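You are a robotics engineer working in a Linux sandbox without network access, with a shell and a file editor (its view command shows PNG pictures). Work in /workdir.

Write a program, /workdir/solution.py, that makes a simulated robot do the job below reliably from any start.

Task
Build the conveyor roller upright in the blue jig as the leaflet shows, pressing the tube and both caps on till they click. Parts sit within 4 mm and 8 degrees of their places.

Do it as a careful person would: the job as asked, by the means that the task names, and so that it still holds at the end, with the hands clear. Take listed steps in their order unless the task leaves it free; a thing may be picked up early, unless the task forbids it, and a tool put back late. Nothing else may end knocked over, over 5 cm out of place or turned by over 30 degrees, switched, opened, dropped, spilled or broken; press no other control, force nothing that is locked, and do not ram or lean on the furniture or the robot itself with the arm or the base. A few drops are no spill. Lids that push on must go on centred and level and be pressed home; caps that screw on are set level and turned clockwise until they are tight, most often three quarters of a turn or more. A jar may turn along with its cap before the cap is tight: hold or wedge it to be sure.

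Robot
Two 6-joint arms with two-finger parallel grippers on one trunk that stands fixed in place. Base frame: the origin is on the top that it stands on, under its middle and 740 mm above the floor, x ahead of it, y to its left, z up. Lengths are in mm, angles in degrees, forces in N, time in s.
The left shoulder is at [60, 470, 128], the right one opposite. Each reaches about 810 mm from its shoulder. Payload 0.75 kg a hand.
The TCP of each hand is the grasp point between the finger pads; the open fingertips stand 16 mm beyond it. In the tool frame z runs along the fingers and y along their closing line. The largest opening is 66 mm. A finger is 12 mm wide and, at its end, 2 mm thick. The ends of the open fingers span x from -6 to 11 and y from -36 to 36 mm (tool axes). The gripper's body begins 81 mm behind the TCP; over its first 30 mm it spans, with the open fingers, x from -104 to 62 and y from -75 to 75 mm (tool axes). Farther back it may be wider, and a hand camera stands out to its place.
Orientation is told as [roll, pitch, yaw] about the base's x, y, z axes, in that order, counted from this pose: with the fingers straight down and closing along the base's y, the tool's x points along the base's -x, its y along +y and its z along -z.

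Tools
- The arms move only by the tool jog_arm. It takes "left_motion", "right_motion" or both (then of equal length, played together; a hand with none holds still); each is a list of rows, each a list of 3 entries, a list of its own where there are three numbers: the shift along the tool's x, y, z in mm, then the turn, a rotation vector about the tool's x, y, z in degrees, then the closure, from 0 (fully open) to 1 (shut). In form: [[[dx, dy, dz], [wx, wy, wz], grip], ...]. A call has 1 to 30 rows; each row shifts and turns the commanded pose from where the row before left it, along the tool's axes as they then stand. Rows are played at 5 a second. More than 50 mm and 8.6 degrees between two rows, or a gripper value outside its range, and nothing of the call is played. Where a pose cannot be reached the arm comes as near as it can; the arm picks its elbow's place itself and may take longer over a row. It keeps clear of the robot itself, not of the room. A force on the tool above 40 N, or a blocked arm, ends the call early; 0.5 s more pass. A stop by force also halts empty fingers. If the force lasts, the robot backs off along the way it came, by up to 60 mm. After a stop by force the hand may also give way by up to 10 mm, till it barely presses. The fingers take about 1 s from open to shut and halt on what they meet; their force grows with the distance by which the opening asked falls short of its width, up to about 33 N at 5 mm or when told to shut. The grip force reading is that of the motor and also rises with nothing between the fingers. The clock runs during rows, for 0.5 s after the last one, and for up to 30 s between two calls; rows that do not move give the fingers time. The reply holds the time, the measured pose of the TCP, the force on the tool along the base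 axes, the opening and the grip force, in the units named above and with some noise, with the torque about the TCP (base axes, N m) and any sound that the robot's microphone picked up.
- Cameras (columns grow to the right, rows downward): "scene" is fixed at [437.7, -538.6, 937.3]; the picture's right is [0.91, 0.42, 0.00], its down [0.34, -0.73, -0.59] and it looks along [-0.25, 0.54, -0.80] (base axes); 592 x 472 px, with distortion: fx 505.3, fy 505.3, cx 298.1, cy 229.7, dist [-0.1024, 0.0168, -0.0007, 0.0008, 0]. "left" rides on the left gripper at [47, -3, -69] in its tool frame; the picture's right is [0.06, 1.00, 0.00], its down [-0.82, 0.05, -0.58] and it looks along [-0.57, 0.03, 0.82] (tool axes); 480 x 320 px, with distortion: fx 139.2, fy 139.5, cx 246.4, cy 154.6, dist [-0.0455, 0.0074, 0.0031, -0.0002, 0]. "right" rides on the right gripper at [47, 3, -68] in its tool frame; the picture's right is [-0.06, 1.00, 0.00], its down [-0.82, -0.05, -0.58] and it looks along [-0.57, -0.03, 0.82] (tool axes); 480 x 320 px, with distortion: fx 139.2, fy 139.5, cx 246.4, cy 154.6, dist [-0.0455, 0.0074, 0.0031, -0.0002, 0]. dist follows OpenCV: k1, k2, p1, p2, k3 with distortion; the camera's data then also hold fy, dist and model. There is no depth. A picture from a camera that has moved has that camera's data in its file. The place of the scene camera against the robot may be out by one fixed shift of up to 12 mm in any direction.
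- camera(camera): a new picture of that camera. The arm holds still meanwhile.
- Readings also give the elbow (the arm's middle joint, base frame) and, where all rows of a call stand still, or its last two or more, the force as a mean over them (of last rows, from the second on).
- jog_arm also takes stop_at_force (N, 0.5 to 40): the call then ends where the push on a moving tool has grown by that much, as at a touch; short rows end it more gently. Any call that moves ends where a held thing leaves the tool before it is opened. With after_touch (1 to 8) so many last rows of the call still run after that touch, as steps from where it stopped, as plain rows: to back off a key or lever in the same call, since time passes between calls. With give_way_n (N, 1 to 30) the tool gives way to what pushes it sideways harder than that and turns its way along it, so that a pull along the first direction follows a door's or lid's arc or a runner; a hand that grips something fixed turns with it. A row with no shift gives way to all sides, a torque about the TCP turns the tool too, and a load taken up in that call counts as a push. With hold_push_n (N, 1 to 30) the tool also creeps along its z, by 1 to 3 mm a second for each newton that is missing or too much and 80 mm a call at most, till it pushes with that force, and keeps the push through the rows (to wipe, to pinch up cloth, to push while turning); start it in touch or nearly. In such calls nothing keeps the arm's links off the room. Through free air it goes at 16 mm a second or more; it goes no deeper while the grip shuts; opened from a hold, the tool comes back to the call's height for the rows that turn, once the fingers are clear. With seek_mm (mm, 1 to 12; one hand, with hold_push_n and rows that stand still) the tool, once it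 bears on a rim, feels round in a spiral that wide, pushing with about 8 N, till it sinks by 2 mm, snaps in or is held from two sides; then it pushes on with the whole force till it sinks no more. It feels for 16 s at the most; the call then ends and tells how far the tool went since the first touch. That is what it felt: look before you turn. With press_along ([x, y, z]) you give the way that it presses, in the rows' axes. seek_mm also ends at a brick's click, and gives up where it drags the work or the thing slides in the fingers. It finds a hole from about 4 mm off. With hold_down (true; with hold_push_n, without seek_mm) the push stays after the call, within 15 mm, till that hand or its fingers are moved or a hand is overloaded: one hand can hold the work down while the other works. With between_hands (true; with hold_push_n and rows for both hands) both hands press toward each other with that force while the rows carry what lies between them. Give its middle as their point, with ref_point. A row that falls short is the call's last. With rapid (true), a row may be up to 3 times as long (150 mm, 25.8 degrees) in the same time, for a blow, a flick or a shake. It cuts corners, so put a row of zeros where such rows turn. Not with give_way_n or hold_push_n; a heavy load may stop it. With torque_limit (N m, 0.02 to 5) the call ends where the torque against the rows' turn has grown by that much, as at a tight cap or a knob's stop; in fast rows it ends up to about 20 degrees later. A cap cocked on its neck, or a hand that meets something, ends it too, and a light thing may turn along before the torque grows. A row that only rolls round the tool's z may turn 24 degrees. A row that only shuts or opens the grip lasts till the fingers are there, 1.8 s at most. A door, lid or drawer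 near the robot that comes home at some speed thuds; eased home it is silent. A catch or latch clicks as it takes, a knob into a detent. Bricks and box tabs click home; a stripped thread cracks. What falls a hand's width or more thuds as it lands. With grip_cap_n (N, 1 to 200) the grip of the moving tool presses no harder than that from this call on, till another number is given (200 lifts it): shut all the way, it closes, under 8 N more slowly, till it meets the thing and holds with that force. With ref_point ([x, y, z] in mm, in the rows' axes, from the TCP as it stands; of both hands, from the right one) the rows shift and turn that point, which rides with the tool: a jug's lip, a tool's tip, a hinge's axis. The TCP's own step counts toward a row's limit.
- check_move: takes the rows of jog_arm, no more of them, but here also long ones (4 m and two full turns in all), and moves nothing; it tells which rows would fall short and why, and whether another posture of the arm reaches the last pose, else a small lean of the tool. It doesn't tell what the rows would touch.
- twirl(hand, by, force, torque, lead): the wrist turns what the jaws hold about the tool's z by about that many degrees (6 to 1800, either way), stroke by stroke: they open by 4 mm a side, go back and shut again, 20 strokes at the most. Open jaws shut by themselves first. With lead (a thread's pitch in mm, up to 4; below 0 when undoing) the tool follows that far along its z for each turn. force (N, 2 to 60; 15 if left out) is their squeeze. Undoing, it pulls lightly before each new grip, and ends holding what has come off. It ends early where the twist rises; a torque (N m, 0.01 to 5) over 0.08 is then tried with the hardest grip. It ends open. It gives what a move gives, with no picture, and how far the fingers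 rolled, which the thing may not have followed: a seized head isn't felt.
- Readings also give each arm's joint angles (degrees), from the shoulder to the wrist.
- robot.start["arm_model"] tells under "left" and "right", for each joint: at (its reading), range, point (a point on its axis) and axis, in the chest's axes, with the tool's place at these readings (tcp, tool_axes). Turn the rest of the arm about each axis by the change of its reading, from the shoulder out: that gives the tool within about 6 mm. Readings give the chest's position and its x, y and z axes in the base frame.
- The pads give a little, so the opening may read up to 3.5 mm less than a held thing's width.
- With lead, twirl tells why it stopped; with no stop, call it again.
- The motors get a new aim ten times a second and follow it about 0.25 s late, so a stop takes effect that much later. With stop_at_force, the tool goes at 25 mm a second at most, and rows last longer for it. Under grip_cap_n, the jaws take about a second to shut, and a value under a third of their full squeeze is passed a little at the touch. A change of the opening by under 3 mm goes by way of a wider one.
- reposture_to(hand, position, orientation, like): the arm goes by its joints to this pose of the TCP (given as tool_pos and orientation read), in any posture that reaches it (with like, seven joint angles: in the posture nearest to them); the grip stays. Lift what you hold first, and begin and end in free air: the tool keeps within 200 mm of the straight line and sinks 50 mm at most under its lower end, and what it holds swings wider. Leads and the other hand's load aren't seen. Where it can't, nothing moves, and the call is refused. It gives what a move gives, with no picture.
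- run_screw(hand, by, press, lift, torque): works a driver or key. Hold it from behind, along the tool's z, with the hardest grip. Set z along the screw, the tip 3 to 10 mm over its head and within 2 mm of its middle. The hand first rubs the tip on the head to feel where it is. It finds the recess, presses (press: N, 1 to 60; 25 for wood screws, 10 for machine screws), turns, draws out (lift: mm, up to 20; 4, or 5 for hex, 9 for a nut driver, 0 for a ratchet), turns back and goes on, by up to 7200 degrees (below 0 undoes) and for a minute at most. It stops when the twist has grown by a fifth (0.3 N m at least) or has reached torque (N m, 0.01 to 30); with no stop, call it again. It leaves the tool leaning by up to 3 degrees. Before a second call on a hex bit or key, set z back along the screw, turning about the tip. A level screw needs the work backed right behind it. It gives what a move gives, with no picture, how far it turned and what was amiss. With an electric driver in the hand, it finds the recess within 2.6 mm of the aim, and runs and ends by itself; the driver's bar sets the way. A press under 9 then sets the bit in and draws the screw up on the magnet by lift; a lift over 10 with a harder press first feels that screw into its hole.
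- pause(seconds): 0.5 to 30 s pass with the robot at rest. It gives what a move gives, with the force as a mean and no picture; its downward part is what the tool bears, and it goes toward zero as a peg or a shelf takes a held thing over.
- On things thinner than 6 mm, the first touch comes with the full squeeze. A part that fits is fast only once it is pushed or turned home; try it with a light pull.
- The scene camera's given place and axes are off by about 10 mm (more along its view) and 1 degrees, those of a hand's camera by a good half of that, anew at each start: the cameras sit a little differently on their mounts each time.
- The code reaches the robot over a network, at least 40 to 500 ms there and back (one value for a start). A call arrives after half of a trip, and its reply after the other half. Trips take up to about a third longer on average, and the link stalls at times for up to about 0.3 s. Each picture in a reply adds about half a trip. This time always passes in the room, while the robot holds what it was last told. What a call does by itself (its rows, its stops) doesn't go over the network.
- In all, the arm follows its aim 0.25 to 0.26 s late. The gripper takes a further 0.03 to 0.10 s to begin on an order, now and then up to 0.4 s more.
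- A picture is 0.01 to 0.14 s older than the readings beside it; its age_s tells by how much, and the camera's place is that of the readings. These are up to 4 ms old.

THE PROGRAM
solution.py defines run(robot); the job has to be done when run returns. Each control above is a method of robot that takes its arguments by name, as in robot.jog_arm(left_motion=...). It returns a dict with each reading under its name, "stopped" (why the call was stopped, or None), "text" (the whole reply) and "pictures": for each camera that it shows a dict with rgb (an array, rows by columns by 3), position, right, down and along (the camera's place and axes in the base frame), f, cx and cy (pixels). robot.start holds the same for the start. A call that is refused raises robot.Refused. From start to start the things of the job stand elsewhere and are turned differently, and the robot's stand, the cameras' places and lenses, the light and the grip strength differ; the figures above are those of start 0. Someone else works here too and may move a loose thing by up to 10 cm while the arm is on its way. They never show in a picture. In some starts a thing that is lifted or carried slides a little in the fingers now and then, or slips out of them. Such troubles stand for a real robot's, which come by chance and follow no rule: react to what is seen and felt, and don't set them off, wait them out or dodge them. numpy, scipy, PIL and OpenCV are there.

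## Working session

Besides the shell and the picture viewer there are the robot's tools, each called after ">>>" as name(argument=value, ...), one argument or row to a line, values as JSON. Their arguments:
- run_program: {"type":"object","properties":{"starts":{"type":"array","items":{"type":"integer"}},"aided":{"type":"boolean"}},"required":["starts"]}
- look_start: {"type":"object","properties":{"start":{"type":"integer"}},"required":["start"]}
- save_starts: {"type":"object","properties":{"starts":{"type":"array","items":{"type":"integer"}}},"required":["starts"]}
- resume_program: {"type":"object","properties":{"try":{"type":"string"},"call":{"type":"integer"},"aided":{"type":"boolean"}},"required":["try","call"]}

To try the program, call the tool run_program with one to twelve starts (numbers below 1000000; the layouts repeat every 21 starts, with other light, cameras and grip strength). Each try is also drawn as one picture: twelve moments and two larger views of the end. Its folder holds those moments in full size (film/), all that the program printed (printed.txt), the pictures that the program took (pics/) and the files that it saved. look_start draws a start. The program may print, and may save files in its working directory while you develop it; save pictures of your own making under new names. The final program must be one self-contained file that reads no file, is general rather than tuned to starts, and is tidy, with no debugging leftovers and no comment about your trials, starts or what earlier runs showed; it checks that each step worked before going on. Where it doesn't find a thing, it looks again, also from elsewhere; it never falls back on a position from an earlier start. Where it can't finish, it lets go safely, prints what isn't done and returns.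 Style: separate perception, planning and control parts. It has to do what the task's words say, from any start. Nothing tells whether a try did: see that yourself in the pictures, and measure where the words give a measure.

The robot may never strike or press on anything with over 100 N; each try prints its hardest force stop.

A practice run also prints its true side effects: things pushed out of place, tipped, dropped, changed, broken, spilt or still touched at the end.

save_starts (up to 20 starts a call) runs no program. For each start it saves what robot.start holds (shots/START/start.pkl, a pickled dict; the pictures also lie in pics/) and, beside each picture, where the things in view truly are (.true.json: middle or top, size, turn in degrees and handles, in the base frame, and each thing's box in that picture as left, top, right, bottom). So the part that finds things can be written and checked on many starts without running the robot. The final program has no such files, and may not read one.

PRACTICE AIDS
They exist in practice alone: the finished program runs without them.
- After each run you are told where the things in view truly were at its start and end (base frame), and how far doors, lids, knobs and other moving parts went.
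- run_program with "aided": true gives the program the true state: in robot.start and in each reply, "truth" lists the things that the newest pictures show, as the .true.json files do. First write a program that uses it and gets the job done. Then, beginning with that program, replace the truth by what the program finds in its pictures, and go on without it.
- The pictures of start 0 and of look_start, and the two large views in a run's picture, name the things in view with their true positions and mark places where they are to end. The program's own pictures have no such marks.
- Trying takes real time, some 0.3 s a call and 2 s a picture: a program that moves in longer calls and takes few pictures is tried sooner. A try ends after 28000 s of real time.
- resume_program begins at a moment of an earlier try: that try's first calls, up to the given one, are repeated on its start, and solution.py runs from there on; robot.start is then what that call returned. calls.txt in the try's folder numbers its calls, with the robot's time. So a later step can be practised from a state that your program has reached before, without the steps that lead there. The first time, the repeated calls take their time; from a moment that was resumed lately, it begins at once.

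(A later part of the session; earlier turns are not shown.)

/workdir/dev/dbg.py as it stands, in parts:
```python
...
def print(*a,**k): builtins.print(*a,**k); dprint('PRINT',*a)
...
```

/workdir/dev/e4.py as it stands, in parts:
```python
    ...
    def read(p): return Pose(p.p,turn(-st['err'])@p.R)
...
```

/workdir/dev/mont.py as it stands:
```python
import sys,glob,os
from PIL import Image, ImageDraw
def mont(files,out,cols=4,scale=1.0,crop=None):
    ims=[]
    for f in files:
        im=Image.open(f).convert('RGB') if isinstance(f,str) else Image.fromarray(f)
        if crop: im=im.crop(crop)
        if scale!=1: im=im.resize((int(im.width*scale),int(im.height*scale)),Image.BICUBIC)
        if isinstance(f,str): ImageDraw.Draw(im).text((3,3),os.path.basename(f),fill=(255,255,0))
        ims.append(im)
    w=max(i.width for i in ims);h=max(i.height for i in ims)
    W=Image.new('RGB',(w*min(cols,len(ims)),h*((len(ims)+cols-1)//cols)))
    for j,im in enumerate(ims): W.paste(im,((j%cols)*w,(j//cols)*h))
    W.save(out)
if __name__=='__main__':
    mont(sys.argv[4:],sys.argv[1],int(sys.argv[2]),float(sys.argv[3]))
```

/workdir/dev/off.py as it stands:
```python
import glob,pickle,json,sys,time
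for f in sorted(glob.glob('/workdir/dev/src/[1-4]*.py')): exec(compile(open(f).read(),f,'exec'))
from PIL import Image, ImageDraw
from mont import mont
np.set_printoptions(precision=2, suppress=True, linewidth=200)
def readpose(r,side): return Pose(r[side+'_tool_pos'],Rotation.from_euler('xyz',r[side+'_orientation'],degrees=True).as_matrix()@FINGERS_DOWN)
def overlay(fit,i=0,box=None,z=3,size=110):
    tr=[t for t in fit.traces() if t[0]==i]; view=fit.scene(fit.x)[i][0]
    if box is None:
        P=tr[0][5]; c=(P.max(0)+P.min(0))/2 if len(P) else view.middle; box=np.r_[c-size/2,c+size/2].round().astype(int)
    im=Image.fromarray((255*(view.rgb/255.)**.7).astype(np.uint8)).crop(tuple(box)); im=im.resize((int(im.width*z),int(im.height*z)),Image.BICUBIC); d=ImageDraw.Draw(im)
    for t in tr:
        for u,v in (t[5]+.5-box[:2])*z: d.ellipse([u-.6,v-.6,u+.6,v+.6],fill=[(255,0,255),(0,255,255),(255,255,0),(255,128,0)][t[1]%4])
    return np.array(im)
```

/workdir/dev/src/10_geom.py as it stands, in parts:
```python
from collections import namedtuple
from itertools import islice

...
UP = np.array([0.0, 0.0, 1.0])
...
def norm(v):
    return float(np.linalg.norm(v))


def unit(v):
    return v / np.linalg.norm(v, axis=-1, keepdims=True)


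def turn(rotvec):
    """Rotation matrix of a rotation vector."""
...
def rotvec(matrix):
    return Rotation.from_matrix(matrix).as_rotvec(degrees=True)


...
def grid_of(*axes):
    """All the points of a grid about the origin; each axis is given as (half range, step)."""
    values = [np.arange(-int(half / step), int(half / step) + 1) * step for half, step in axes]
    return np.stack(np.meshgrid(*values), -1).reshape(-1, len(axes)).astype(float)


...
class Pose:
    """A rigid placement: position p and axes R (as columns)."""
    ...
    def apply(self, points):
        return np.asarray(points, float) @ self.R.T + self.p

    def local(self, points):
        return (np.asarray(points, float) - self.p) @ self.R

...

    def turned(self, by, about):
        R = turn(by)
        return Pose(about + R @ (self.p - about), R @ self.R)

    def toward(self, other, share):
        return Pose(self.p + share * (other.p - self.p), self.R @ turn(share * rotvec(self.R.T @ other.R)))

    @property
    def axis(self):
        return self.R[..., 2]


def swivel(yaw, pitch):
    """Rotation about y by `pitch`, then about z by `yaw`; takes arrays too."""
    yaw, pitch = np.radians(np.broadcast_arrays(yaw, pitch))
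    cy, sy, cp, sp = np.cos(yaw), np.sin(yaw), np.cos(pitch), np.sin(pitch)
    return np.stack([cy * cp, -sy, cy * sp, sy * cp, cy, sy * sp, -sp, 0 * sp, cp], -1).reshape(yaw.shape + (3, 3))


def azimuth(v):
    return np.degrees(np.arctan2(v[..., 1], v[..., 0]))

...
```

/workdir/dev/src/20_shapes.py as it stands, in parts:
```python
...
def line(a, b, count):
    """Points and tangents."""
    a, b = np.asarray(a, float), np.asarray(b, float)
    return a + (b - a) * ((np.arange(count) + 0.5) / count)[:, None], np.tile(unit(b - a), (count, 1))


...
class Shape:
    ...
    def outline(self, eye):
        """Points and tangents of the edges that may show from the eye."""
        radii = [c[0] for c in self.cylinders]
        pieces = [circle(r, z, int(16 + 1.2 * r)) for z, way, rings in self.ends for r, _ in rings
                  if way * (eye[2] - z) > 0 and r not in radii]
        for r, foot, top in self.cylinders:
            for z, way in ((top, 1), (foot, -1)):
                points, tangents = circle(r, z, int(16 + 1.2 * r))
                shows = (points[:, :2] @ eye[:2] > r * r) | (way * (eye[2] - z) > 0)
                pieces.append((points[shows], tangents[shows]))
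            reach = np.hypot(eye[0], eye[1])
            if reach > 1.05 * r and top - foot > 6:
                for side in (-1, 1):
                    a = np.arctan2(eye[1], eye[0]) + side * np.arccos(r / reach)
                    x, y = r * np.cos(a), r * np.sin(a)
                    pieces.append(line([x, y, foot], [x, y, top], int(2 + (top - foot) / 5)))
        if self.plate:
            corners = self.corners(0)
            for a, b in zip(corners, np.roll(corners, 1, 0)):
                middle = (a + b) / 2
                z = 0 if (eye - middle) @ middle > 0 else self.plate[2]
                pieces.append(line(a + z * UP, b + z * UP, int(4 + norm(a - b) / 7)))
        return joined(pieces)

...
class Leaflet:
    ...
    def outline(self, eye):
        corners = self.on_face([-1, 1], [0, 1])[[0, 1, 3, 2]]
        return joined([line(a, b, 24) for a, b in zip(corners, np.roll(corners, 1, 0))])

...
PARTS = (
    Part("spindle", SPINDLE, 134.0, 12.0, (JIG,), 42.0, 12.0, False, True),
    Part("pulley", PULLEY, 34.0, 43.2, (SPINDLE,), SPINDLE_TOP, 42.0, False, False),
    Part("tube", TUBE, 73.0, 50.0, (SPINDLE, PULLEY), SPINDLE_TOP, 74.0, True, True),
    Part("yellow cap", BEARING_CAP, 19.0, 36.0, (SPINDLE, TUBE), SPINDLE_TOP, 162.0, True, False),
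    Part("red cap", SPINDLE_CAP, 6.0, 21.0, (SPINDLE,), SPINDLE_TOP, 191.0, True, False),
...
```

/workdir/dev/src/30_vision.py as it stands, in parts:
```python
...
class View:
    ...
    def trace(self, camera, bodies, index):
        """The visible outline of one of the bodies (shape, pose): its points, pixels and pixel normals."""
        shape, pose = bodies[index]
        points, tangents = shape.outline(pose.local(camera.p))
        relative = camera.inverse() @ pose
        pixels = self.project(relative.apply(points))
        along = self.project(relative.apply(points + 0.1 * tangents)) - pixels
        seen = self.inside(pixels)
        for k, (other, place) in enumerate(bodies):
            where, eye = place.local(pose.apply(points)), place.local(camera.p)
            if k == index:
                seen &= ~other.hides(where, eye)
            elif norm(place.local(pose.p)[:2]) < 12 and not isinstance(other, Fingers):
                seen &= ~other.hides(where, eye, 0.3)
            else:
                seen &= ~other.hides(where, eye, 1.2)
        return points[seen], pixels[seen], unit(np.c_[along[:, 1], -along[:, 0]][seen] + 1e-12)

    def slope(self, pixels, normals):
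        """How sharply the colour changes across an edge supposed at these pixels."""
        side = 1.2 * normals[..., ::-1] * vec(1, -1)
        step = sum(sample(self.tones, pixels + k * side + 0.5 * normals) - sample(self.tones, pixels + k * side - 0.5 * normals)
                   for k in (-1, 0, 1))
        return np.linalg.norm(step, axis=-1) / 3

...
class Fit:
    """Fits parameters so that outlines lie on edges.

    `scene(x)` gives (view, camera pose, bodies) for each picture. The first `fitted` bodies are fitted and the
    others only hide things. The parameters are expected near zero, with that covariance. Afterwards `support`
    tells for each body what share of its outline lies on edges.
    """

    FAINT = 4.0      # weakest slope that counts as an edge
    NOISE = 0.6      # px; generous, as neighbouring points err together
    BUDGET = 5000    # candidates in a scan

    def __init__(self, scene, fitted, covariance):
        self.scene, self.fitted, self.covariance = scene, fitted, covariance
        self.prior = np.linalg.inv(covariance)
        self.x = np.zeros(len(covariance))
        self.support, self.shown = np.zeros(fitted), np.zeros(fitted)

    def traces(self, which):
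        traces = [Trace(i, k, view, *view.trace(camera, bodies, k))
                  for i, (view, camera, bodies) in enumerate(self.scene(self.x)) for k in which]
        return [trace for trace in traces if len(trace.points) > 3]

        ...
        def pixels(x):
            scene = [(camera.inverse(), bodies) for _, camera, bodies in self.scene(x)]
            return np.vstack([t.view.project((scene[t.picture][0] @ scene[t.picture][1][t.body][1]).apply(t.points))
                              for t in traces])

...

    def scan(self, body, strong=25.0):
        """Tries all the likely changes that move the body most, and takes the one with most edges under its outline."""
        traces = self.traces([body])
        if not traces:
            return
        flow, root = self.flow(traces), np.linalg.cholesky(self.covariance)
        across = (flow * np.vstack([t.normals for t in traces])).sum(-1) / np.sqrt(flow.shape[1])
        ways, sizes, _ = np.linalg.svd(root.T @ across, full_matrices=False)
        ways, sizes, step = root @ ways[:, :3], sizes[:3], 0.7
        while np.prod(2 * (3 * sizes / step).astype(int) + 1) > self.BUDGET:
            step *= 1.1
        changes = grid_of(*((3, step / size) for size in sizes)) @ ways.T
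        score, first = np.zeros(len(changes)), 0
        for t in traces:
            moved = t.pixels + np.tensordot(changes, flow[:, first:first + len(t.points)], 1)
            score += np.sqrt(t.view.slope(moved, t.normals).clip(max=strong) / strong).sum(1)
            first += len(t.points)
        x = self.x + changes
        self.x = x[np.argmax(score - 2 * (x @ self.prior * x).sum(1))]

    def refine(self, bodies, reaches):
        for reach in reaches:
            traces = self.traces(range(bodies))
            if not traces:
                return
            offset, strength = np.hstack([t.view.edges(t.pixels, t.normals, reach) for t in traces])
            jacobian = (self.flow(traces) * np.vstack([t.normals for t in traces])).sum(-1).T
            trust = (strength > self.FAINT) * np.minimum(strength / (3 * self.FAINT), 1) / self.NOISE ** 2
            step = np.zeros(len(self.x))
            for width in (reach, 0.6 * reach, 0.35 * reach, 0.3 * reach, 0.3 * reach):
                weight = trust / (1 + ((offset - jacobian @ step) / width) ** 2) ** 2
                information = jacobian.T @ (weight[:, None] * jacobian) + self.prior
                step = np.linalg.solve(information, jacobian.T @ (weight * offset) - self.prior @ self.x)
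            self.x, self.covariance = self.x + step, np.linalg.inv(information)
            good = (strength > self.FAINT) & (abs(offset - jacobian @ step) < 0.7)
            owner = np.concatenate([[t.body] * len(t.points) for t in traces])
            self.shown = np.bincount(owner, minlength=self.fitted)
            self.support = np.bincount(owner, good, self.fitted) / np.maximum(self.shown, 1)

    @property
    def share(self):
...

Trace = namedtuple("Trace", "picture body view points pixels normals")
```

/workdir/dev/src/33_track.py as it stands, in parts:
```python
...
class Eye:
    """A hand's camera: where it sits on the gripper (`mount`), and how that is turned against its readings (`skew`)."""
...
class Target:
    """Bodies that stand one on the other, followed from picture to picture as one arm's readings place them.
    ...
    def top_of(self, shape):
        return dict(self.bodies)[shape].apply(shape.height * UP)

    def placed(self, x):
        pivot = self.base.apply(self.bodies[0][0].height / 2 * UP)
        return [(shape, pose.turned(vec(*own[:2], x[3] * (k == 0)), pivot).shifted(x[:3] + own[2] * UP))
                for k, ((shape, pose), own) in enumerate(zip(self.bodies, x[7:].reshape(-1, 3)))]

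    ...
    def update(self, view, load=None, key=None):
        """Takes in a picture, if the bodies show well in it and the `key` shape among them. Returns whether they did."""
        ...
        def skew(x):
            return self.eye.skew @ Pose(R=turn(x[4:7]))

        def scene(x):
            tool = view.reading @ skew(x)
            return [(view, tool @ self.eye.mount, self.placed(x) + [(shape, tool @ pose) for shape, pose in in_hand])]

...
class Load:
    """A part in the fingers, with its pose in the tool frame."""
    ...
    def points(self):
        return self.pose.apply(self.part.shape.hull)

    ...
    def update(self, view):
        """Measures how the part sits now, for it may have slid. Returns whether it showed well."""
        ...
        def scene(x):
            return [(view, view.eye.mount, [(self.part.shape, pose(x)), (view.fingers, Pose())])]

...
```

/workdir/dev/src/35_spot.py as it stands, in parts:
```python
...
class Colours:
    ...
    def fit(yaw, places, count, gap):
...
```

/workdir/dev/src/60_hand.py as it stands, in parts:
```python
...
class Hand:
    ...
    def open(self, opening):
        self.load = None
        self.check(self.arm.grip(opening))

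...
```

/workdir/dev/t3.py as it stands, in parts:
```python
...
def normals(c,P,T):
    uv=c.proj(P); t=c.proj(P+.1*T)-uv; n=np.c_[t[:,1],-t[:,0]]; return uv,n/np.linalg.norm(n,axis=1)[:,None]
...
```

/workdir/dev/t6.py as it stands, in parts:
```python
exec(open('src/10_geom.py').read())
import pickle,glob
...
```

View /tmp/m.png

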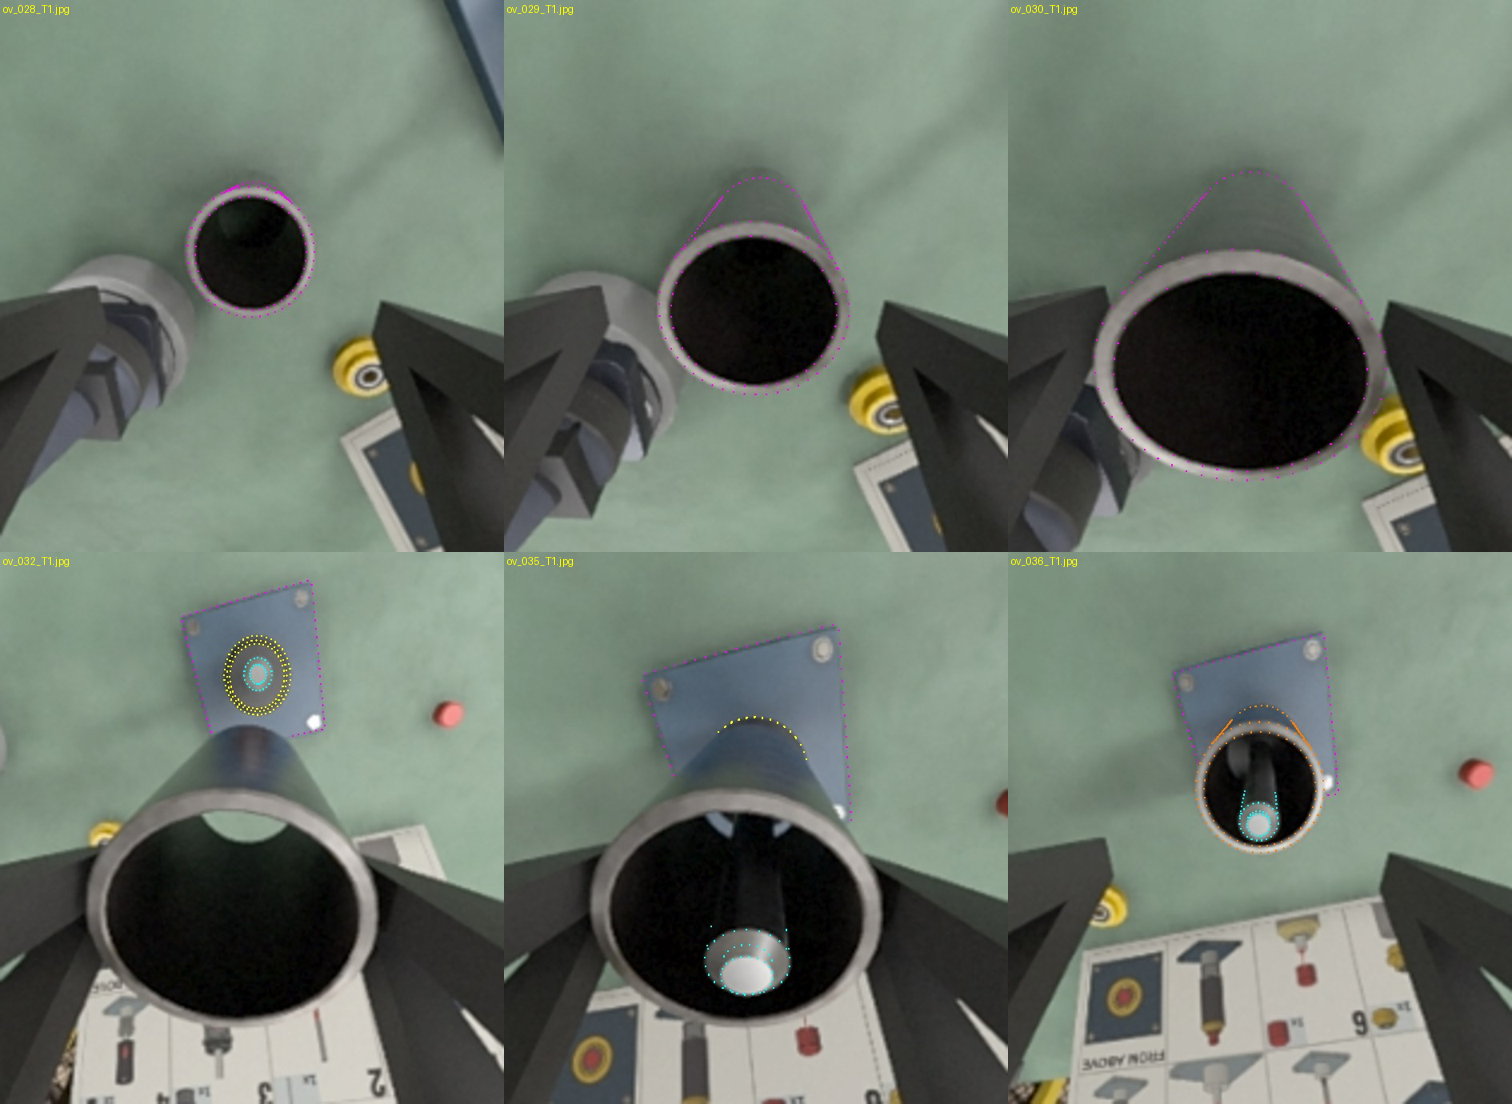

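```bash
cd /workdir/dev; cat > rp.py <<'EOF'
# replay helpers for logged target updates
from off import *
import off
G=vars(off)
def states(run):
    log=pickle.load(open(f'/workdir/runs/{run}/log.pkl','rb')); pics={e[1]:e for e in log if e[0]=='pic'}
    for e in log:
        if e[0]=='target':
            _,n,cam,r=pics[e[1]]; yield n,pickle.loads(e[2]),r['pictures'][cam],r
def build(st,pic):
    eye=Eye.__new__(Eye); eye.nominal=Pose(*st['nominal']); eye.mount=Pose(*st['mount']); eye.skew=Pose(R=st['skew']); eye.skews=[]
    t=Target.__new__(Target); t.eye=eye; t.bodies=[(G[n],Pose(p,R)) for n,p,R in st['bodies']]; t.covariance=st['cov']; t.last=st['last'] and Pose(*st['last'])
    load=st['load'] and Load(next(p for p in PARTS if p.name==st['load'][0]),Pose(*st['load'][1:]))
    return t,eye.view(pic,st['opening']),load,st['key'] and G[st['key']]
FITS=[]
_s=Fit.solve
def solve(self,*a,**k):
    r=_s(self,*a,**k); FITS.append(r); return r
Fit.solve=solve
def keypoint(t,view,key):
    shape=key or t.bodies[-1][0]
    return (view.reading@t.eye.skew).local(t.top_of(shape))
def draw(fit,box=(140,0,350,230),z=3):
    view=fit.scene(fit.x)[0][0]; tr=[t for t in fit.traces(range(fit.fitted)) if t.picture==0]
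    im=Image.fromarray((255*(view.rgb/255.)**.7).astype(np.uint8)).crop(box); im=im.resize((int(im.width*z),int(im.height*z)),Image.BICUBIC); d=ImageDraw.Draw(im)
    for t in tr:
        for u,v in (t.pixels+.5-box[:2])*z: d.ellipse([u-.6,v-.6,u+.6,v+.6],fill=[(255,0,255),(0,255,255),(255,255,0),(255,128,0),(255,0,0),(0,255,0)][t.body%6])
    return np.array(im)
EOF
cat > t15.py <<'EOF'
# robustness of first looks against errors of the prior
from rp import *
rng=np.random.default_rng(0); N=int(sys.argv[1]); tot=np.zeros(3,int); t0=time.time()
for run in sys.argv[2:]:
    for n,st,pic,r in states(run):
        if st['last'] is not None: continue
        res=[]
        for k in range(N):
            t,view,load,key=build(st,pic)
            x=np.zeros(len(t.covariance))
            if k: x[:7]=rng.normal(size=7)*np.array([3.5,3.5,3,3,1,1,.5])
            t.bodies=t.placed(x); t.eye.skew=t.eye.skew@Pose(R=turn(x[4:7])); FITS.clear()
            ok=t.update(view,load,key); res.append((ok,*keypoint(t,view,key),*rotvec(t.eye.skew.R)))
        res=np.array(res); ok=res[:,0]>0; med=np.median(res[ok,1:],0) if ok.any() else np.zeros(6)
        e=np.linalg.norm(res[:,1:4]-med[:3],axis=1); bad=ok&(e>2)
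        tot+=[N,(~ok).sum(),bad.sum()]
        print(run,n,st['bodies'][-1][0],st['load'] and st['load'][0],'fail',(~ok).sum(),'wrong',bad.sum(),e[bad].round(1),'skew',med[3:].round(1),'sd',res[ok,4:].std(0).round(1),flush=True)
print(tot,time.time()-t0)
EOF
python t15.py 8 012_start0 012_start1 012_start13 012_start2
```

```text
012_start0 8 SPINDLE None fail 0 wrong 0 [] skew [ 1.2 -0.1 -4. ] sd [0.2 0.1 0.5]
012_start0 12 JIG spindle fail 0 wrong 0 [] skew [ 0.2  0.5 -4.3] sd [0.1 0.2 0.5]
012_start0 16 PULLEY None fail 0 wrong 0 [] skew [ 1.1  0.2 -4.1] sd [0.4 0.1 0.5]
012_start0 20 SPINDLE pulley fail 0 wrong 0 [] skew [ 0.4  0.2 -3.9] sd [0.3 0.1 0.4]
012_start0 24 TUBE None fail 0 wrong 1 [5.] skew [ 0.9  0.  -4.3] sd [0.3 1.1 0.6]
012_start0 28 PULLEY tube fail 0 wrong 3 [7.  2.9 2.5] skew [ 0.4 -0.  -4. ] sd [1.  0.1 0.5]
012_start0 33 BEARING_CAP None fail 0 wrong 0 [] skew [-0.6 -1.1 -5.9] sd [0.4 0.2 0.4]
012_start0 37 TUBE yellow cap fail 0 wrong 0 [] skew [-1.2  0.3 -5.8] sd [1.5 0.2 0.2]
012_start0 40 TUBE yellow cap fail 8 wrong 0 [] skew [0. 0. 0.] sd [nan nan nan]
012_start0 41 TUBE yellow cap fail 0 wrong 0 [] skew [-1.1  0.7 -5.8] sd [1.  0.6 0.5]
012_start0 46 SPINDLE_CAP None fail 0 wrong 0 [] skew [ 0.4  1.4 -4.1] sd [0.9 0.8 0.4]
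012_start0 50 BEARING_CAP red cap fail 0 wrong 0 [] skew [-0.3 -0.2 -3.9] sd [0.5 0.3 0.5]
012_start1 8 SPINDLE None fail 0 wrong 2 [2.4 2.6] skew [ 0.6  1.4 -0.8] sd [0.3 0.3 0.5]
012_start1 12 JIG spindle fail 0 wrong 1 [2.5] skew [ 1.3  2.5 -1.1] sd [0.5 0.2 0.2]
012_start1 16 PULLEY None fail 0 wrong 0 [] skew [ 0.5  1.8 -1.2] sd [0.2 0.1 0.4]
012_start1 19 PULLEY None fail 0 wrong 0 [] skew [ 0.6  1.6 -0.6] sd [0.2 0.5 0.3]
012_start1 23 SPINDLE pulley fail 4 wrong 1 [2.3] skew [ 0.   1.4 -1.4] sd [0.1 0.4 0.5]
012_start1 24 SPINDLE pulley fail 2 wrong 2 [4.5 4.6] skew [ 0.4  1.4 -1. ] sd [0.3 0.2 0.2]
012_start1 28 TUBE None fail 0 wrong 3 [7.6 7.4 7.6] skew [ 0.7  1.4 -0.7] sd [0.9 1.7 0.3]
012_start1 32 PULLEY tube fail 0 wrong 0 [] skew [ 0.6  0.9 -1. ] sd [0.1 0.4 0.7]
012_start1 37 BEARING_CAP None fail 0 wrong 0 [] skew [ 0.6  1.6 -0.9] sd [0.2 0.2 0.3]
012_start1 41 TUBE yellow cap fail 1 wrong 0 [] skew [ 0.5  0.8 -1.3] sd [0.3 1.4 0.3]
012_start1 46 SPINDLE_CAP None fail 0 wrong 0 [] skew [ 0.5  3.3 -0.8] sd [0.4 0.3 0.4]
012_start1 50 BEARING_CAP red cap fail 0 wrong 2 [5.6 5.7] skew [ 0.5  1.1 -0.9] sd [0.2 0.3 0.4]
012_start13 8 SPINDLE None fail 0 wrong 1 [2.3] skew [-6.  -1.5 -0.2] sd [0.2 0.2 0.3]
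012_start13 12 JIG spindle fail 0 wrong 0 [] skew [-7.  -1.7  0.2] sd [0.2 0.3 0.4]
012_start13 16 PULLEY None fail 0 wrong 0 [] skew [-6.5 -0.4  0. ] sd [0.3 0.1 0.6]
012_start13 20 SPINDLE pulley fail 0 wrong 2 [2.1 2.3] skew [-7.1 -2.4  0.1] sd [0.4 0.5 0.5]
012_start13 24 TUBE None fail 0 wrong 0 [] skew [-1.2  0.4  2.1] sd [0.1 0.  0.4]
012_start13 28 PULLEY tube fail 0 wrong 0 [] skew [-0.5  0.4  2.4] sd [0.1 0.1 0.4]
012_start13 33 BEARING_CAP None fail 0 wrong 0 [] skew [-0.7  0.5  2.1] sd [0.3 0.1 0.2]
012_start13 37 TUBE yellow cap fail 0 wrong 0 [] skew [-0.6  0.9  2.1] sd [0.1 0.1 0.3]
012_start13 42 SPINDLE_CAP None fail 0 wrong 1 [2.5] skew [-6.7  0.4 -0.3] sd [0.3 1.5 0.6]
012_start13 46 BEARING_CAP red cap fail 2 wrong 0 [] skew [-6.4 -2.3  0.1] sd [0.2 0.2 0.3]
012_start2 8 SPINDLE None fail 0 wrong 1 [2.] skew [ 0.5 -0.3  3.5] sd [0.2 0.2 0.4]
012_start2 12 JIG spindle fail 0 wrong 0 [] skew [1.3 0.1 3.2] sd [0.6 0.8 0.4]
012_start2 16 PULLEY None fail 0 wrong 0 [] skew [0.1 0.  3.4] sd [0.2 0.1 0.6]
012_start2 20 SPINDLE pulley fail 0 wrong 0 [] skew [ 0.2 -1.   3.4] sd [0.2 0.3 0.4]
012_start2 24 TUBE None fail 0 wrong 2 [8.9 8.3] skew [-0.3 -0.3  3.6] sd [0.4 0.5 0.5]
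[312  17  22] 52.8364200592041
numpy/_core/_methods.py:222: RuntimeWarning: Degrees of freedom <= 0 for slice
  ret = _var(a, axis=axis, dtype=dtype, out=out, ddof=ddof,
numpy/_core/_methods.py:180: RuntimeWarning: invalid value encountered in divide
  arrmean = um.true_divide(arrmean, div, out=arrmean,
numpy/_core/_methods.py:211: RuntimeWarning: invalid value encountered in divide
  ret = um.true_divide(
```

```bash
cd /workdir/dev; cp -r src src_012; python - <<'EOF'
import re
def sub(f,a,b):
    s=open(f).read(); assert s.count(a)==1,(f,a,s.count(a)); open(f,'w').write(s.replace(a,b))
sub('src/20_shapes.py','''                    pieces.append(line([x, y, foot], [x, y, top], int(2 + (top - foot) / 5)))
''','''                    pieces.append(line([x, y, foot], [x, y, top], count))
''')
sub('src/20_shapes.py','''            if reach > 1.05 * r and top - foot > 6:
''','''            if reach > 1.05 * r and top - foot > 6:
                count = int(2 + (top - foot) / 3 * np.sqrt(reach ** 2 - r ** 2) / norm(eye - (top + foot) / 2 * UP))
''')
sub('src/30_vision.py','''        return points[seen], pixels[seen], unit(np.c_[along[:, 1], -along[:, 0]][seen] + 1e-12)
''','''        points, pixels, normals = points[seen], pixels[seen], unit(np.c_[along[:, 1], -along[:, 0]][seen] + 1e-12)
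        # A far edge that runs close beside a near one would be taken for it.
        gaps, depth = pixels[:, None] - pixels, np.linalg.norm(relative.apply(points), axis=1)
        beside = (abs(abs((gaps * normals).sum(-1)) - 1.5) < 1.3) & ((gaps * gaps).sum(-1) < 20)
        seen = ~(beside & (depth[:, None] > depth + 40)).any(1)
        return points[seen], pixels[seen], normals[seen]
''')
s=open('src/30_vision.py').read()
a=s.index('    def scan(self'); b=s.index('    def refine(')
s=s[:a]+'''    def scan(self, body, strong):
        """Tries all the likely changes that move the body most. Returns the few with most edges under its outline."""
        traces = self.traces([body])
        if not traces:
            return [self.x]
        flow, root = self.flow(traces), np.linalg.cholesky(self.covariance)
        across = (flow * np.vstack([t.normals for t in traces])).sum(-1) / np.sqrt(flow.shape[1])
        ways, sizes, _ = np.linalg.svd(root.T @ across, full_matrices=False)
        ways, sizes, step = root @ ways[:, :3], sizes[:3], 0.7
        while np.prod(2 * (3.5 * sizes / step).astype(int) + 1) > self.BUDGET:
            step *= 1.1
        grid = grid_of(*((3.5, step / size) for size in sizes))
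        changes = grid @ ways.T
        x, first = self.x + changes, 0
        score = -(x @ self.prior * x).sum(1)
        for t in traces:
            moved = t.pixels + np.tensordot(changes, flow[:, first:first + len(t.points)], 1)
            score += np.sqrt(t.view.slope(moved, t.normals).clip(max=strong) / strong).sum(1)
            first += len(t.points)
        peaks = []
        while len(peaks) < self.RIVALS and np.isfinite(score.max()):
            best = score.argmax()
            peaks.append(x[best])
            score[np.linalg.norm((grid - grid[best]) * sizes, axis=1) < 2 + step] = -np.inf
        return peaks

'''+s[b:]
a=s.index('    def solve(self'); b=s.index('Trace = namedtuple')
s=s[:a]+'''    @property
    def merit(self):
        return (self.support - 0.4) @ self.shown - self.x @ self.prior @ self.x

    def solve(self, strong=25.0):
        """Finds the bodies one after the other, each narrowing the search for the next. Returns the best fit."""
        fits = [self]
        for body in range(self.fitted):
            rivals = [copy(fit).refine(x, body + 1, (2.5, 1.75)) for fit in fits for x in fit.scan(body, strong)]
            fits = sorted(rivals, key=lambda fit: -fit.merit)[:1]
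        return fits[0].refine(fits[0].x, self.fitted, (1.5, 1.25))


'''+s[b:]
s=s.replace('''    def refine(self, bodies, reaches):
        for reach in reaches:
            traces = self.traces(range(bodies))
            if not traces:
                return
''','''    def refine(self, x, bodies, reaches):
        self.x = x
        for reach in reaches:
            traces = self.traces(range(bodies))
            if not traces:
                break
''').replace('''np.maximum(self.shown, 1)
''','''np.maximum(self.shown, 1)
        return self
''').replace('''    BUDGET = 5000    # candidates in a scan
''','''    BUDGET = 5000    # candidates in a scan
    RIVALS = 4       # of these, how many are followed up
''')
open('src/30_vision.py','w').write(s)
sub('src/10_geom.py','from itertools','from copy import copy\nfrom itertools')
EOF
python t15.py 8 012_start0 012_start1 012_start13 012_start2 2>/dev/null
```

```text
012_start0 8 SPINDLE None fail 0 wrong 1 [2.] skew [ 1.7 -0.1 -4. ] sd [0.6 0.1 0.5]
012_start0 12 JIG spindle fail 0 wrong 1 [2.5] skew [ 0.2  0.5 -4.3] sd [0.3 0.2 0.6]
012_start0 16 PULLEY None fail 0 wrong 0 [] skew [ 1.2  0.2 -4.1] sd [0.4 0.1 0.5]
012_start0 20 SPINDLE pulley fail 0 wrong 0 [] skew [ 0.5  0.3 -3.9] sd [0.3 0.9 0.4]
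012_start0 24 TUBE None fail 0 wrong 0 [] skew [ 0.9  0.1 -4.3] sd [0.3 0.1 0.5]
012_start0 28 PULLEY tube fail 0 wrong 2 [7.7 3.7] skew [ 0.6  0.1 -4.1] sd [1.1 0.1 0.5]
012_start0 33 BEARING_CAP None fail 0 wrong 0 [] skew [-0.6 -1.1 -5.9] sd [0.4 0.2 0.4]
012_start0 37 TUBE yellow cap fail 0 wrong 0 [] skew [-1.1  0.2 -5.8] sd [0.1 0.2 0.2]
012_start0 40 TUBE yellow cap fail 8 wrong 0 [] skew [0. 0. 0.] sd [nan nan nan]
012_start0 41 TUBE yellow cap fail 0 wrong 0 [] skew [-1.5  0.5 -5.8] sd [0.7 0.5 0.5]
012_start0 46 SPINDLE_CAP None fail 0 wrong 0 [] skew [ 0.4  1.4 -4.1] sd [0.9 0.8 0.4]
012_start0 50 BEARING_CAP red cap fail 0 wrong 0 [] skew [-0.2 -0.1 -4. ] sd [0.3 0.3 0.5]
012_start1 8 SPINDLE None fail 0 wrong 2 [2.5 2.7] skew [ 0.6  1.3 -0.8] sd [0.3 0.3 0.5]
012_start1 12 JIG spindle fail 0 wrong 0 [] skew [ 0.3  2.2 -1.1] sd [0.6 0.2 0.2]
012_start1 16 PULLEY None fail 0 wrong 0 [] skew [ 0.5  1.8 -1.2] sd [0.2 0.1 0.4]
012_start1 19 PULLEY None fail 0 wrong 0 [] skew [ 0.6  1.6 -0.6] sd [0.2 0.5 0.3]
012_start1 23 SPINDLE pulley fail 0 wrong 0 [] skew [ 0.4  1.4 -1.2] sd [0.2 0.3 0.4]
012_start1 24 SPINDLE pulley fail 0 wrong 0 [] skew [ 0.4  1.4 -1. ] sd [0.2 0.4 0.2]
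012_start1 28 TUBE None fail 0 wrong 0 [] skew [-0.2  1.5 -0.7] sd [0.4 0.1 0.3]
012_start1 32 PULLEY tube fail 0 wrong 0 [] skew [ 0.6  0.9 -1.1] sd [0.1 0.5 0.6]
012_start1 37 BEARING_CAP None fail 0 wrong 0 [] skew [ 0.6  1.6 -0.9] sd [0.2 0.2 0.3]
012_start1 41 TUBE yellow cap fail 0 wrong 0 [] skew [ 0.5  0.8 -1.3] sd [1.  0.4 0.4]
012_start1 46 SPINDLE_CAP None fail 0 wrong 0 [] skew [ 0.4  3.3 -0.8] sd [0.4 0.3 0.4]
012_start1 50 BEARING_CAP red cap fail 0 wrong 0 [] skew [ 0.2  1.1 -1. ] sd [0.2 0.3 0.4]
012_start13 8 SPINDLE None fail 0 wrong 2 [2.1 2.2] skew [-5.8 -1.6 -0.2] sd [0.2 0.2 0.3]
012_start13 12 JIG spindle fail 0 wrong 0 [] skew [-7.  -1.7  0.2] sd [0.2 0.3 0.4]
012_start13 16 PULLEY None fail 0 wrong 0 [] skew [-6.4 -0.4  0. ] sd [0.3 0.1 0.6]
012_start13 20 SPINDLE pulley fail 0 wrong 3 [3.6 3.  2.9] skew [-7.  -2.4  0.3] sd [0.3 0.2 0.6]
012_start13 24 TUBE None fail 0 wrong 0 [] skew [-1.2  0.4  2.1] sd [0.1 0.  0.4]
012_start13 28 PULLEY tube fail 0 wrong 0 [] skew [-0.5  0.4  2.4] sd [0.1 0.1 0.4]
012_start13 33 BEARING_CAP None fail 0 wrong 0 [] skew [-0.7  0.5  2.1] sd [0.3 0.1 0.2]
012_start13 37 TUBE yellow cap fail 0 wrong 0 [] skew [-0.7  0.8  2.1] sd [0.1 0.1 0.3]
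012_start13 42 SPINDLE_CAP None fail 0 wrong 1 [3.1] skew [-6.8  0.3 -0.3] sd [0.3 1.6 0.6]
012_start13 46 BEARING_CAP red cap fail 1 wrong 1 [7.3] skew [-6.5 -2.1  0.1] sd [0.1 0.4 0.2]
012_start2 8 SPINDLE None fail 0 wrong 3 [8.1 2.6 8. ] skew [ 0.6 -0.4  3.5] sd [0.8 0.2 0.4]
012_start2 12 JIG spindle fail 0 wrong 0 [] skew [ 1.2 -0.1  3.2] sd [0.7 0.5 0.4]
012_start2 16 PULLEY None fail 0 wrong 0 [] skew [0.1 0.  3.4] sd [0.2 0.1 0.6]
012_start2 20 SPINDLE pulley fail 0 wrong 0 [] skew [ 0.3 -0.9  3.4] sd [0.2 0.2 0.4]
012_start2 24 TUBE None fail 0 wrong 0 [] skew [-0.2 -0.3  3.6] sd [0.1 0.  0.5]
[312   9  16] 80.54124999046326
```

```bash
cd /workdir/dev; cat > t16.py <<'EOF'
from rp import *
rng=np.random.default_rng(int(sys.argv[1])); ims=[]
for spec in sys.argv[2:]:
    run,want=spec.split(':')
    for n,st,pic,r in states(run):
        if n!=int(want): continue
        seen=[]
        for k in range(12):
            t,view,load,key=build(st,pic)
            x=np.zeros(len(t.covariance))
            if k: x[:7]=rng.normal(size=7)*np.array([3.5,3.5,3,3,1,1,.5])
            t.bodies=t.placed(x); t.eye.skew=t.eye.skew@Pose(R=turn(x[4:7])); FITS.clear()
            ok=t.update(view,load,key); kp=keypoint(t,view,key); f=max(FITS,key=lambda f:f.merit)
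            print(run,n,ok,kp,rotvec(t.eye.skew.R),[((100*f.support).astype(int),f.shown,int(f.merit)) for f in FITS])
            if all(norm(kp-s)>2.5 for s in seen) and len(seen)<2: seen.append(kp); ims.append(draw(f,(170,0,320,170),3))
W=4; ims+= [0*ims[0]]*(-len(ims)%W)
Image.fromarray(np.vstack([np.hstack(ims[i:i+W]) for i in range(0,len(ims),W)])).save('/tmp/m.png')
EOF
python t16.py 1 012_start0:28 012_start0:40 012_start13:20 012_start13:46 012_start2:8
```

```text
012_start0 28 True [68.04 -0.39 94.21] [ 0.81 -0.1  -4.11] [(array([75, 95, 66]), array([16, 40,  9]), 29)]
012_start0 28 True [67.89 -0.38 93.64] [ 1.08 -0.14 -4.14] [(array([81, 95, 66]), array([16, 40,  9]), 29)]
012_start0 28 True [67.9  -0.39 93.7 ] [ 0.98 -0.23 -4.14] [(array([75, 95, 66]), array([16, 40,  9]), 29)]
012_start0 28 True [67.98 -0.38 94.07] [ 0.54 -0.3  -4.18] [(array([62, 95, 66]), array([16, 40,  9]), 26)]
012_start0 28 True [67.11 -0.29 90.9 ] [ 0.2  -0.36 -4.41] [(array([60, 92, 66]), array([15, 38,  9]), 20)]
012_start0 28 True [66.56 -0.16 88.73] [-0.1   0.85 -3.68] [(array([31, 88, 45]), array([16, 36, 11]), 14)]
012_start0 28 True [68.72 -0.5  97.01] [ 0.75  0.01 -4.44] [(array([75, 95, 66]), array([16, 40,  9]), 28)]
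012_start0 28 True [68.   -0.38 93.96] [ 0.89  0.02 -3.82] [(array([75, 95, 66]), array([16, 40,  9]), 28)]
012_start0 28 True [68.45 -0.47 96.03] [ 0.62  0.03 -4.82] [(array([81, 95, 75]), array([16, 40,  8]), 30)]
012_start0 28 True [68.64 -0.51 96.81] [ 0.78  0.08 -4.59] [(array([75, 95, 66]), array([16, 40,  9]), 29)]
012_start0 28 True [68.16 -0.41 94.81] [ 0.72 -0.41 -3.74] [(array([81, 95, 66]), array([16, 40,  9]), 28)]
012_start0 28 True [68.44 -0.47 95.86] [ 0.98  0.18 -4.39] [(array([81, 95, 66]), array([16, 40,  9]), 30)]
012_start0 40 False [34.49  1.18 77.69] [-0.37  0.38 -5.79] [(array([54, 13,  0, 27]), array([59, 53,  0, 68]), -21), (array([48,  8,  0, 38]), array([52, 46,  0, 63]), -19)]
012_start0 40 False [40.92 -1.09 78.2 ] [-0.27 -1.26 -6.38] [(array([66,  5,  0, 23]), array([56, 54,  0, 77]), -21), (array([58, 33,  0, 23]), array([53, 54,  0, 72]), -19)]
012_start0 40 False [32.38  5.25 79.64] [ 0.1   0.83 -5.36] [(array([55,  0,  0, 25]), array([59, 51,  0, 67]), -23), (array([38, 16,  0, 25]), array([63, 50,  0, 88]), -30)]
012_start0 40 False [33.71 -1.7  78.33] [-2.63  0.36 -5.77] [(array([57,  0,  0, 31]), array([59, 51,  0, 67]), -20), (array([55,  0,  0, 28]), array([59, 50,  0, 67]), -21)]
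012_start0 40 False [38.33 -0.91 80.37] [-0.46  1.06 -5.18] [(array([55,  0,  0, 27]), array([59, 43,  0, 69]), -20), (array([57, 20,  0, 25]), array([54, 54,  0, 88]), -22)]
012_start0 40 False [32.54 -0.79 81.79] [-0.52 -0.3  -5.72] [(array([42,  0,  0, 38]), array([56, 54,  0, 65]), -24), (array([57, 11,  0, 25]), array([56, 54,  0, 72]), -21)]
012_start0 40 False [35.95  2.74 77.94] [-1.07  0.89 -6.31] [(array([59,  0,  0, 29]), array([59, 51,  0, 67]), -18), (array([62, 15,  0, 25]), array([53, 53,  0, 72]), -17)]
012_start0 40 False [31.3   8.3  83.47] [ 0.37  2.89 -6.3 ] [(array([55,  4,  0, 13]), array([59, 49,  0, 74]), -32), (array([46,  0,  0, 33]), array([43, 53,  0, 66]), -31)]
012_start0 40 False [38.44  0.43 80.81] [-0.7   0.93 -6.  ] [(array([57,  0,  0, 25]), array([59, 49,  0, 68]), -22), (array([65, 40,  0, 20]), array([47, 54,  0, 88]), -17)]
012_start0 40 False [33.21  0.24 80.19] [-1.33  0.43 -6.35] [(array([69, 16,  0, 20]), array([56, 53,  0, 77]), -15), (array([60,  0,  0, 34]), array([55, 54,  0, 64]), -16)]
012_start0 40 False [40.96  4.35 77.7 ] [ 0.12 -0.07 -5.91] [(array([55,  0,  0, 27]), array([59, 47,  0, 68]), -23), (array([64, 20,  0, 14]), array([62, 53,  0, 88]), -25)]
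012_start0 40 False [35.04  2.36 80.46] [-1.02 -0.65 -6.24] [(array([57,  0,  0, 27]), array([59, 51,  0, 68]), -21), (array([54,  0,  0, 32]), array([59, 51,  0, 68]), -19)]
012_start13 20 True [52.01 -1.93 58.06] [-7.07 -2.28  0.14] [(array([83, 82]), array([24, 64]), 36)]
012_start13 20 True [52.2  -2.08 61.13] [-7.54 -2.6   0.17] [(array([87, 78]), array([24, 64]), 34)]
012_start13 20 True [52.04 -1.94 57.6 ] [-6.85 -0.21  0.22] [(array([62, 75]), array([32, 64]), 27)]
012_start13 20 True [52.01 -1.93 58.11] [-7.51 -2.27 -0.53] [(array([83, 82]), array([24, 64]), 35)]
012_start13 20 True [52.09 -1.98 59.01] [-6.68 -2.12  0.35] [(array([87, 78]), array([24, 64]), 30)]
012_start13 20 True [52.01 -1.93 58.32] [-7.68 -2.86 -0.47] [(array([75, 79]), array([24, 64]), 29)]
012_start13 20 True [51.88 -1.87 56.74] [-7.9  -2.24 -1.21] [(array([87, 80]), array([24, 63]), 33)]
012_start13 20 True [52.13 -2.09 58.76] [-5.47 -0.73 -0.52] [(array([60, 75]), array([28, 65]), 26)]
012_start13 20 True [51.93 -1.91 57.16] [-6.55 -2.23  0.45] [(array([91, 82]), array([24, 63]), 33)]
012_start13 20 True [51.98 -1.91 57.57] [-7.05 -2.27 -0.07] [(array([87, 80]), array([24, 63]), 34)]
012_start13 20 True [51.97 -1.9  57.39] [-6.92 -2.22  0.27] [(array([91, 82]), array([24, 63]), 36)]
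012_start13 20 True [52.14 -2.03 60.15] [-7.46 -2.27  0.12] [(array([83, 79]), array([24, 64]), 33)]
012_start13 46 True [35.9  -2.53 38.68] [-6.41 -2.03  0.12] [(array([68, 69,  0, 28, 74]), array([ 16,  55,   0,   7, 191]), 84)]
012_start13 46 True [35.9  -2.54 38.81] [-6.22 -2.25  0.45] [(array([68, 69,  0, 50, 74]), array([ 16,  55,   0,   6, 191]), 84)]
012_start13 46 True [35.91 -2.52 38.44] [-6.26 -2.3   1.07] [(array([75, 68,  0, 42, 75]), array([ 16,  54,   0,   7, 186]), 85)]
012_start13 46 True [35.91 -2.52 38.46] [-6.51 -2.02  0.23] [(array([68, 69,  0, 57, 75]), array([ 16,  55,   0,   7, 185]), 85)]
012_start13 46 True [35.92 -2.51 38.37] [-6.52 -2.3   0.22] [(array([68, 70,  0, 37, 74]), array([ 16,  55,   0,   8, 180]), 81)]
012_start13 46 True [35.92 -2.51 38.53] [-6.78 -2.08 -0.52] [(array([86, 69,  0, 57, 76]), array([ 15,  55,   0,   7, 187]), 90)]
012_start13 46 True [35.9  -2.52 38.67] [-6.86 -2.1  -1.04] [(array([68, 69,  0, 50, 76]), array([ 16,  55,   0,   8, 191]), 89)]
012_start13 46 True [35.89 -2.54 38.78] [-6.14 -2.23  0.09] [(array([68, 69,  0, 33, 73]), array([ 16,  55,   0,   6, 190]), 76)]
012_start13 46 True [35.9  -2.52 38.63] [-6.46 -2.04 -0.03] [(array([68, 69,  0, 28, 76]), array([ 16,  55,   0,   7, 186]), 86)]
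012_start13 46 True [35.92 -2.52 38.41] [-6.29 -2.06  0.77] [(array([68, 68,  0, 44, 73]), array([ 16,  54,   0,   9, 182]), 77)]
012_start13 46 True [35.89 -2.54 38.78] [-6.26 -2.15  0.07] [(array([68, 69,  0, 42, 74]), array([ 16,  55,   0,   7, 190]), 82)]
012_start13 46 True [35.91 -2.53 38.7 ] [-6.45 -1.84  0.09] [(array([73, 69,  0, 58, 74]), array([ 15,  55,   0,  12, 187]), 85)]
012_start2 8 True [ 1.38 -2.12 76.99] [ 0.36 -0.4   3.38] [(array([69, 73]), array([78, 79]), 46)]
012_start2 8 True [ 1.24 -2.12 77.4 ] [ 0.11 -0.52  3.09] [(array([69, 73]), array([78, 79]), 44)]
012_start2 8 True [ 1.23 -2.14 77.43] [ 0.78 -0.47  3.2 ] [(array([70, 72]), array([78, 79]), 46)]
012_start2 8 True [ 1.43 -2.13 76.89] [ 0.38 -0.25  3.21] [(array([69, 74]), array([78, 77]), 45)]
012_start2 8 True [ 1.56 -2.15 76.58] [ 1.02 -2.22  3.32] [(array([63, 55]), array([80, 81]), 19), (array([64, 54]), array([79, 81]), 25)]
012_start2 8 True [ 0.43 -2.07 79.93] [ 0.96 -2.25  2.7 ] [(array([64, 54]), array([79, 81]), 15), (array([65, 55]), array([79, 81]), 25)]
012_start2 8 True [ 1.81 -2.15 75.74] [ 0.25 -0.3   3.81] [(array([69, 74]), array([78, 77]), 45)]
012_start2 8 True [ 1.69 -2.16 76.05] [ 0.77 -0.47  3.75] [(array([70, 74]), array([78, 77]), 46)]
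012_start2 8 True [ 1.31 -2.13 77.24] [ 0.41 -0.26  3.32] [(array([70, 72]), array([78, 79]), 41)]
012_start2 8 True [ 1.52 -2.14 76.44] [ 0.31 -0.53  4.53] [(array([64, 55]), array([79, 81]), 22), (array([70, 75]), array([78, 77]), 48)]
012_start2 8 True [ 2.4  -2.17 73.87] [0.38 0.11 3.99] [(array([70, 76]), array([78, 77]), 46)]
012_start2 8 True [ 1.74 -2.14 75.95] [ 0.26 -0.06  2.84] [(array([69, 74]), array([78, 77]), 43)]
```

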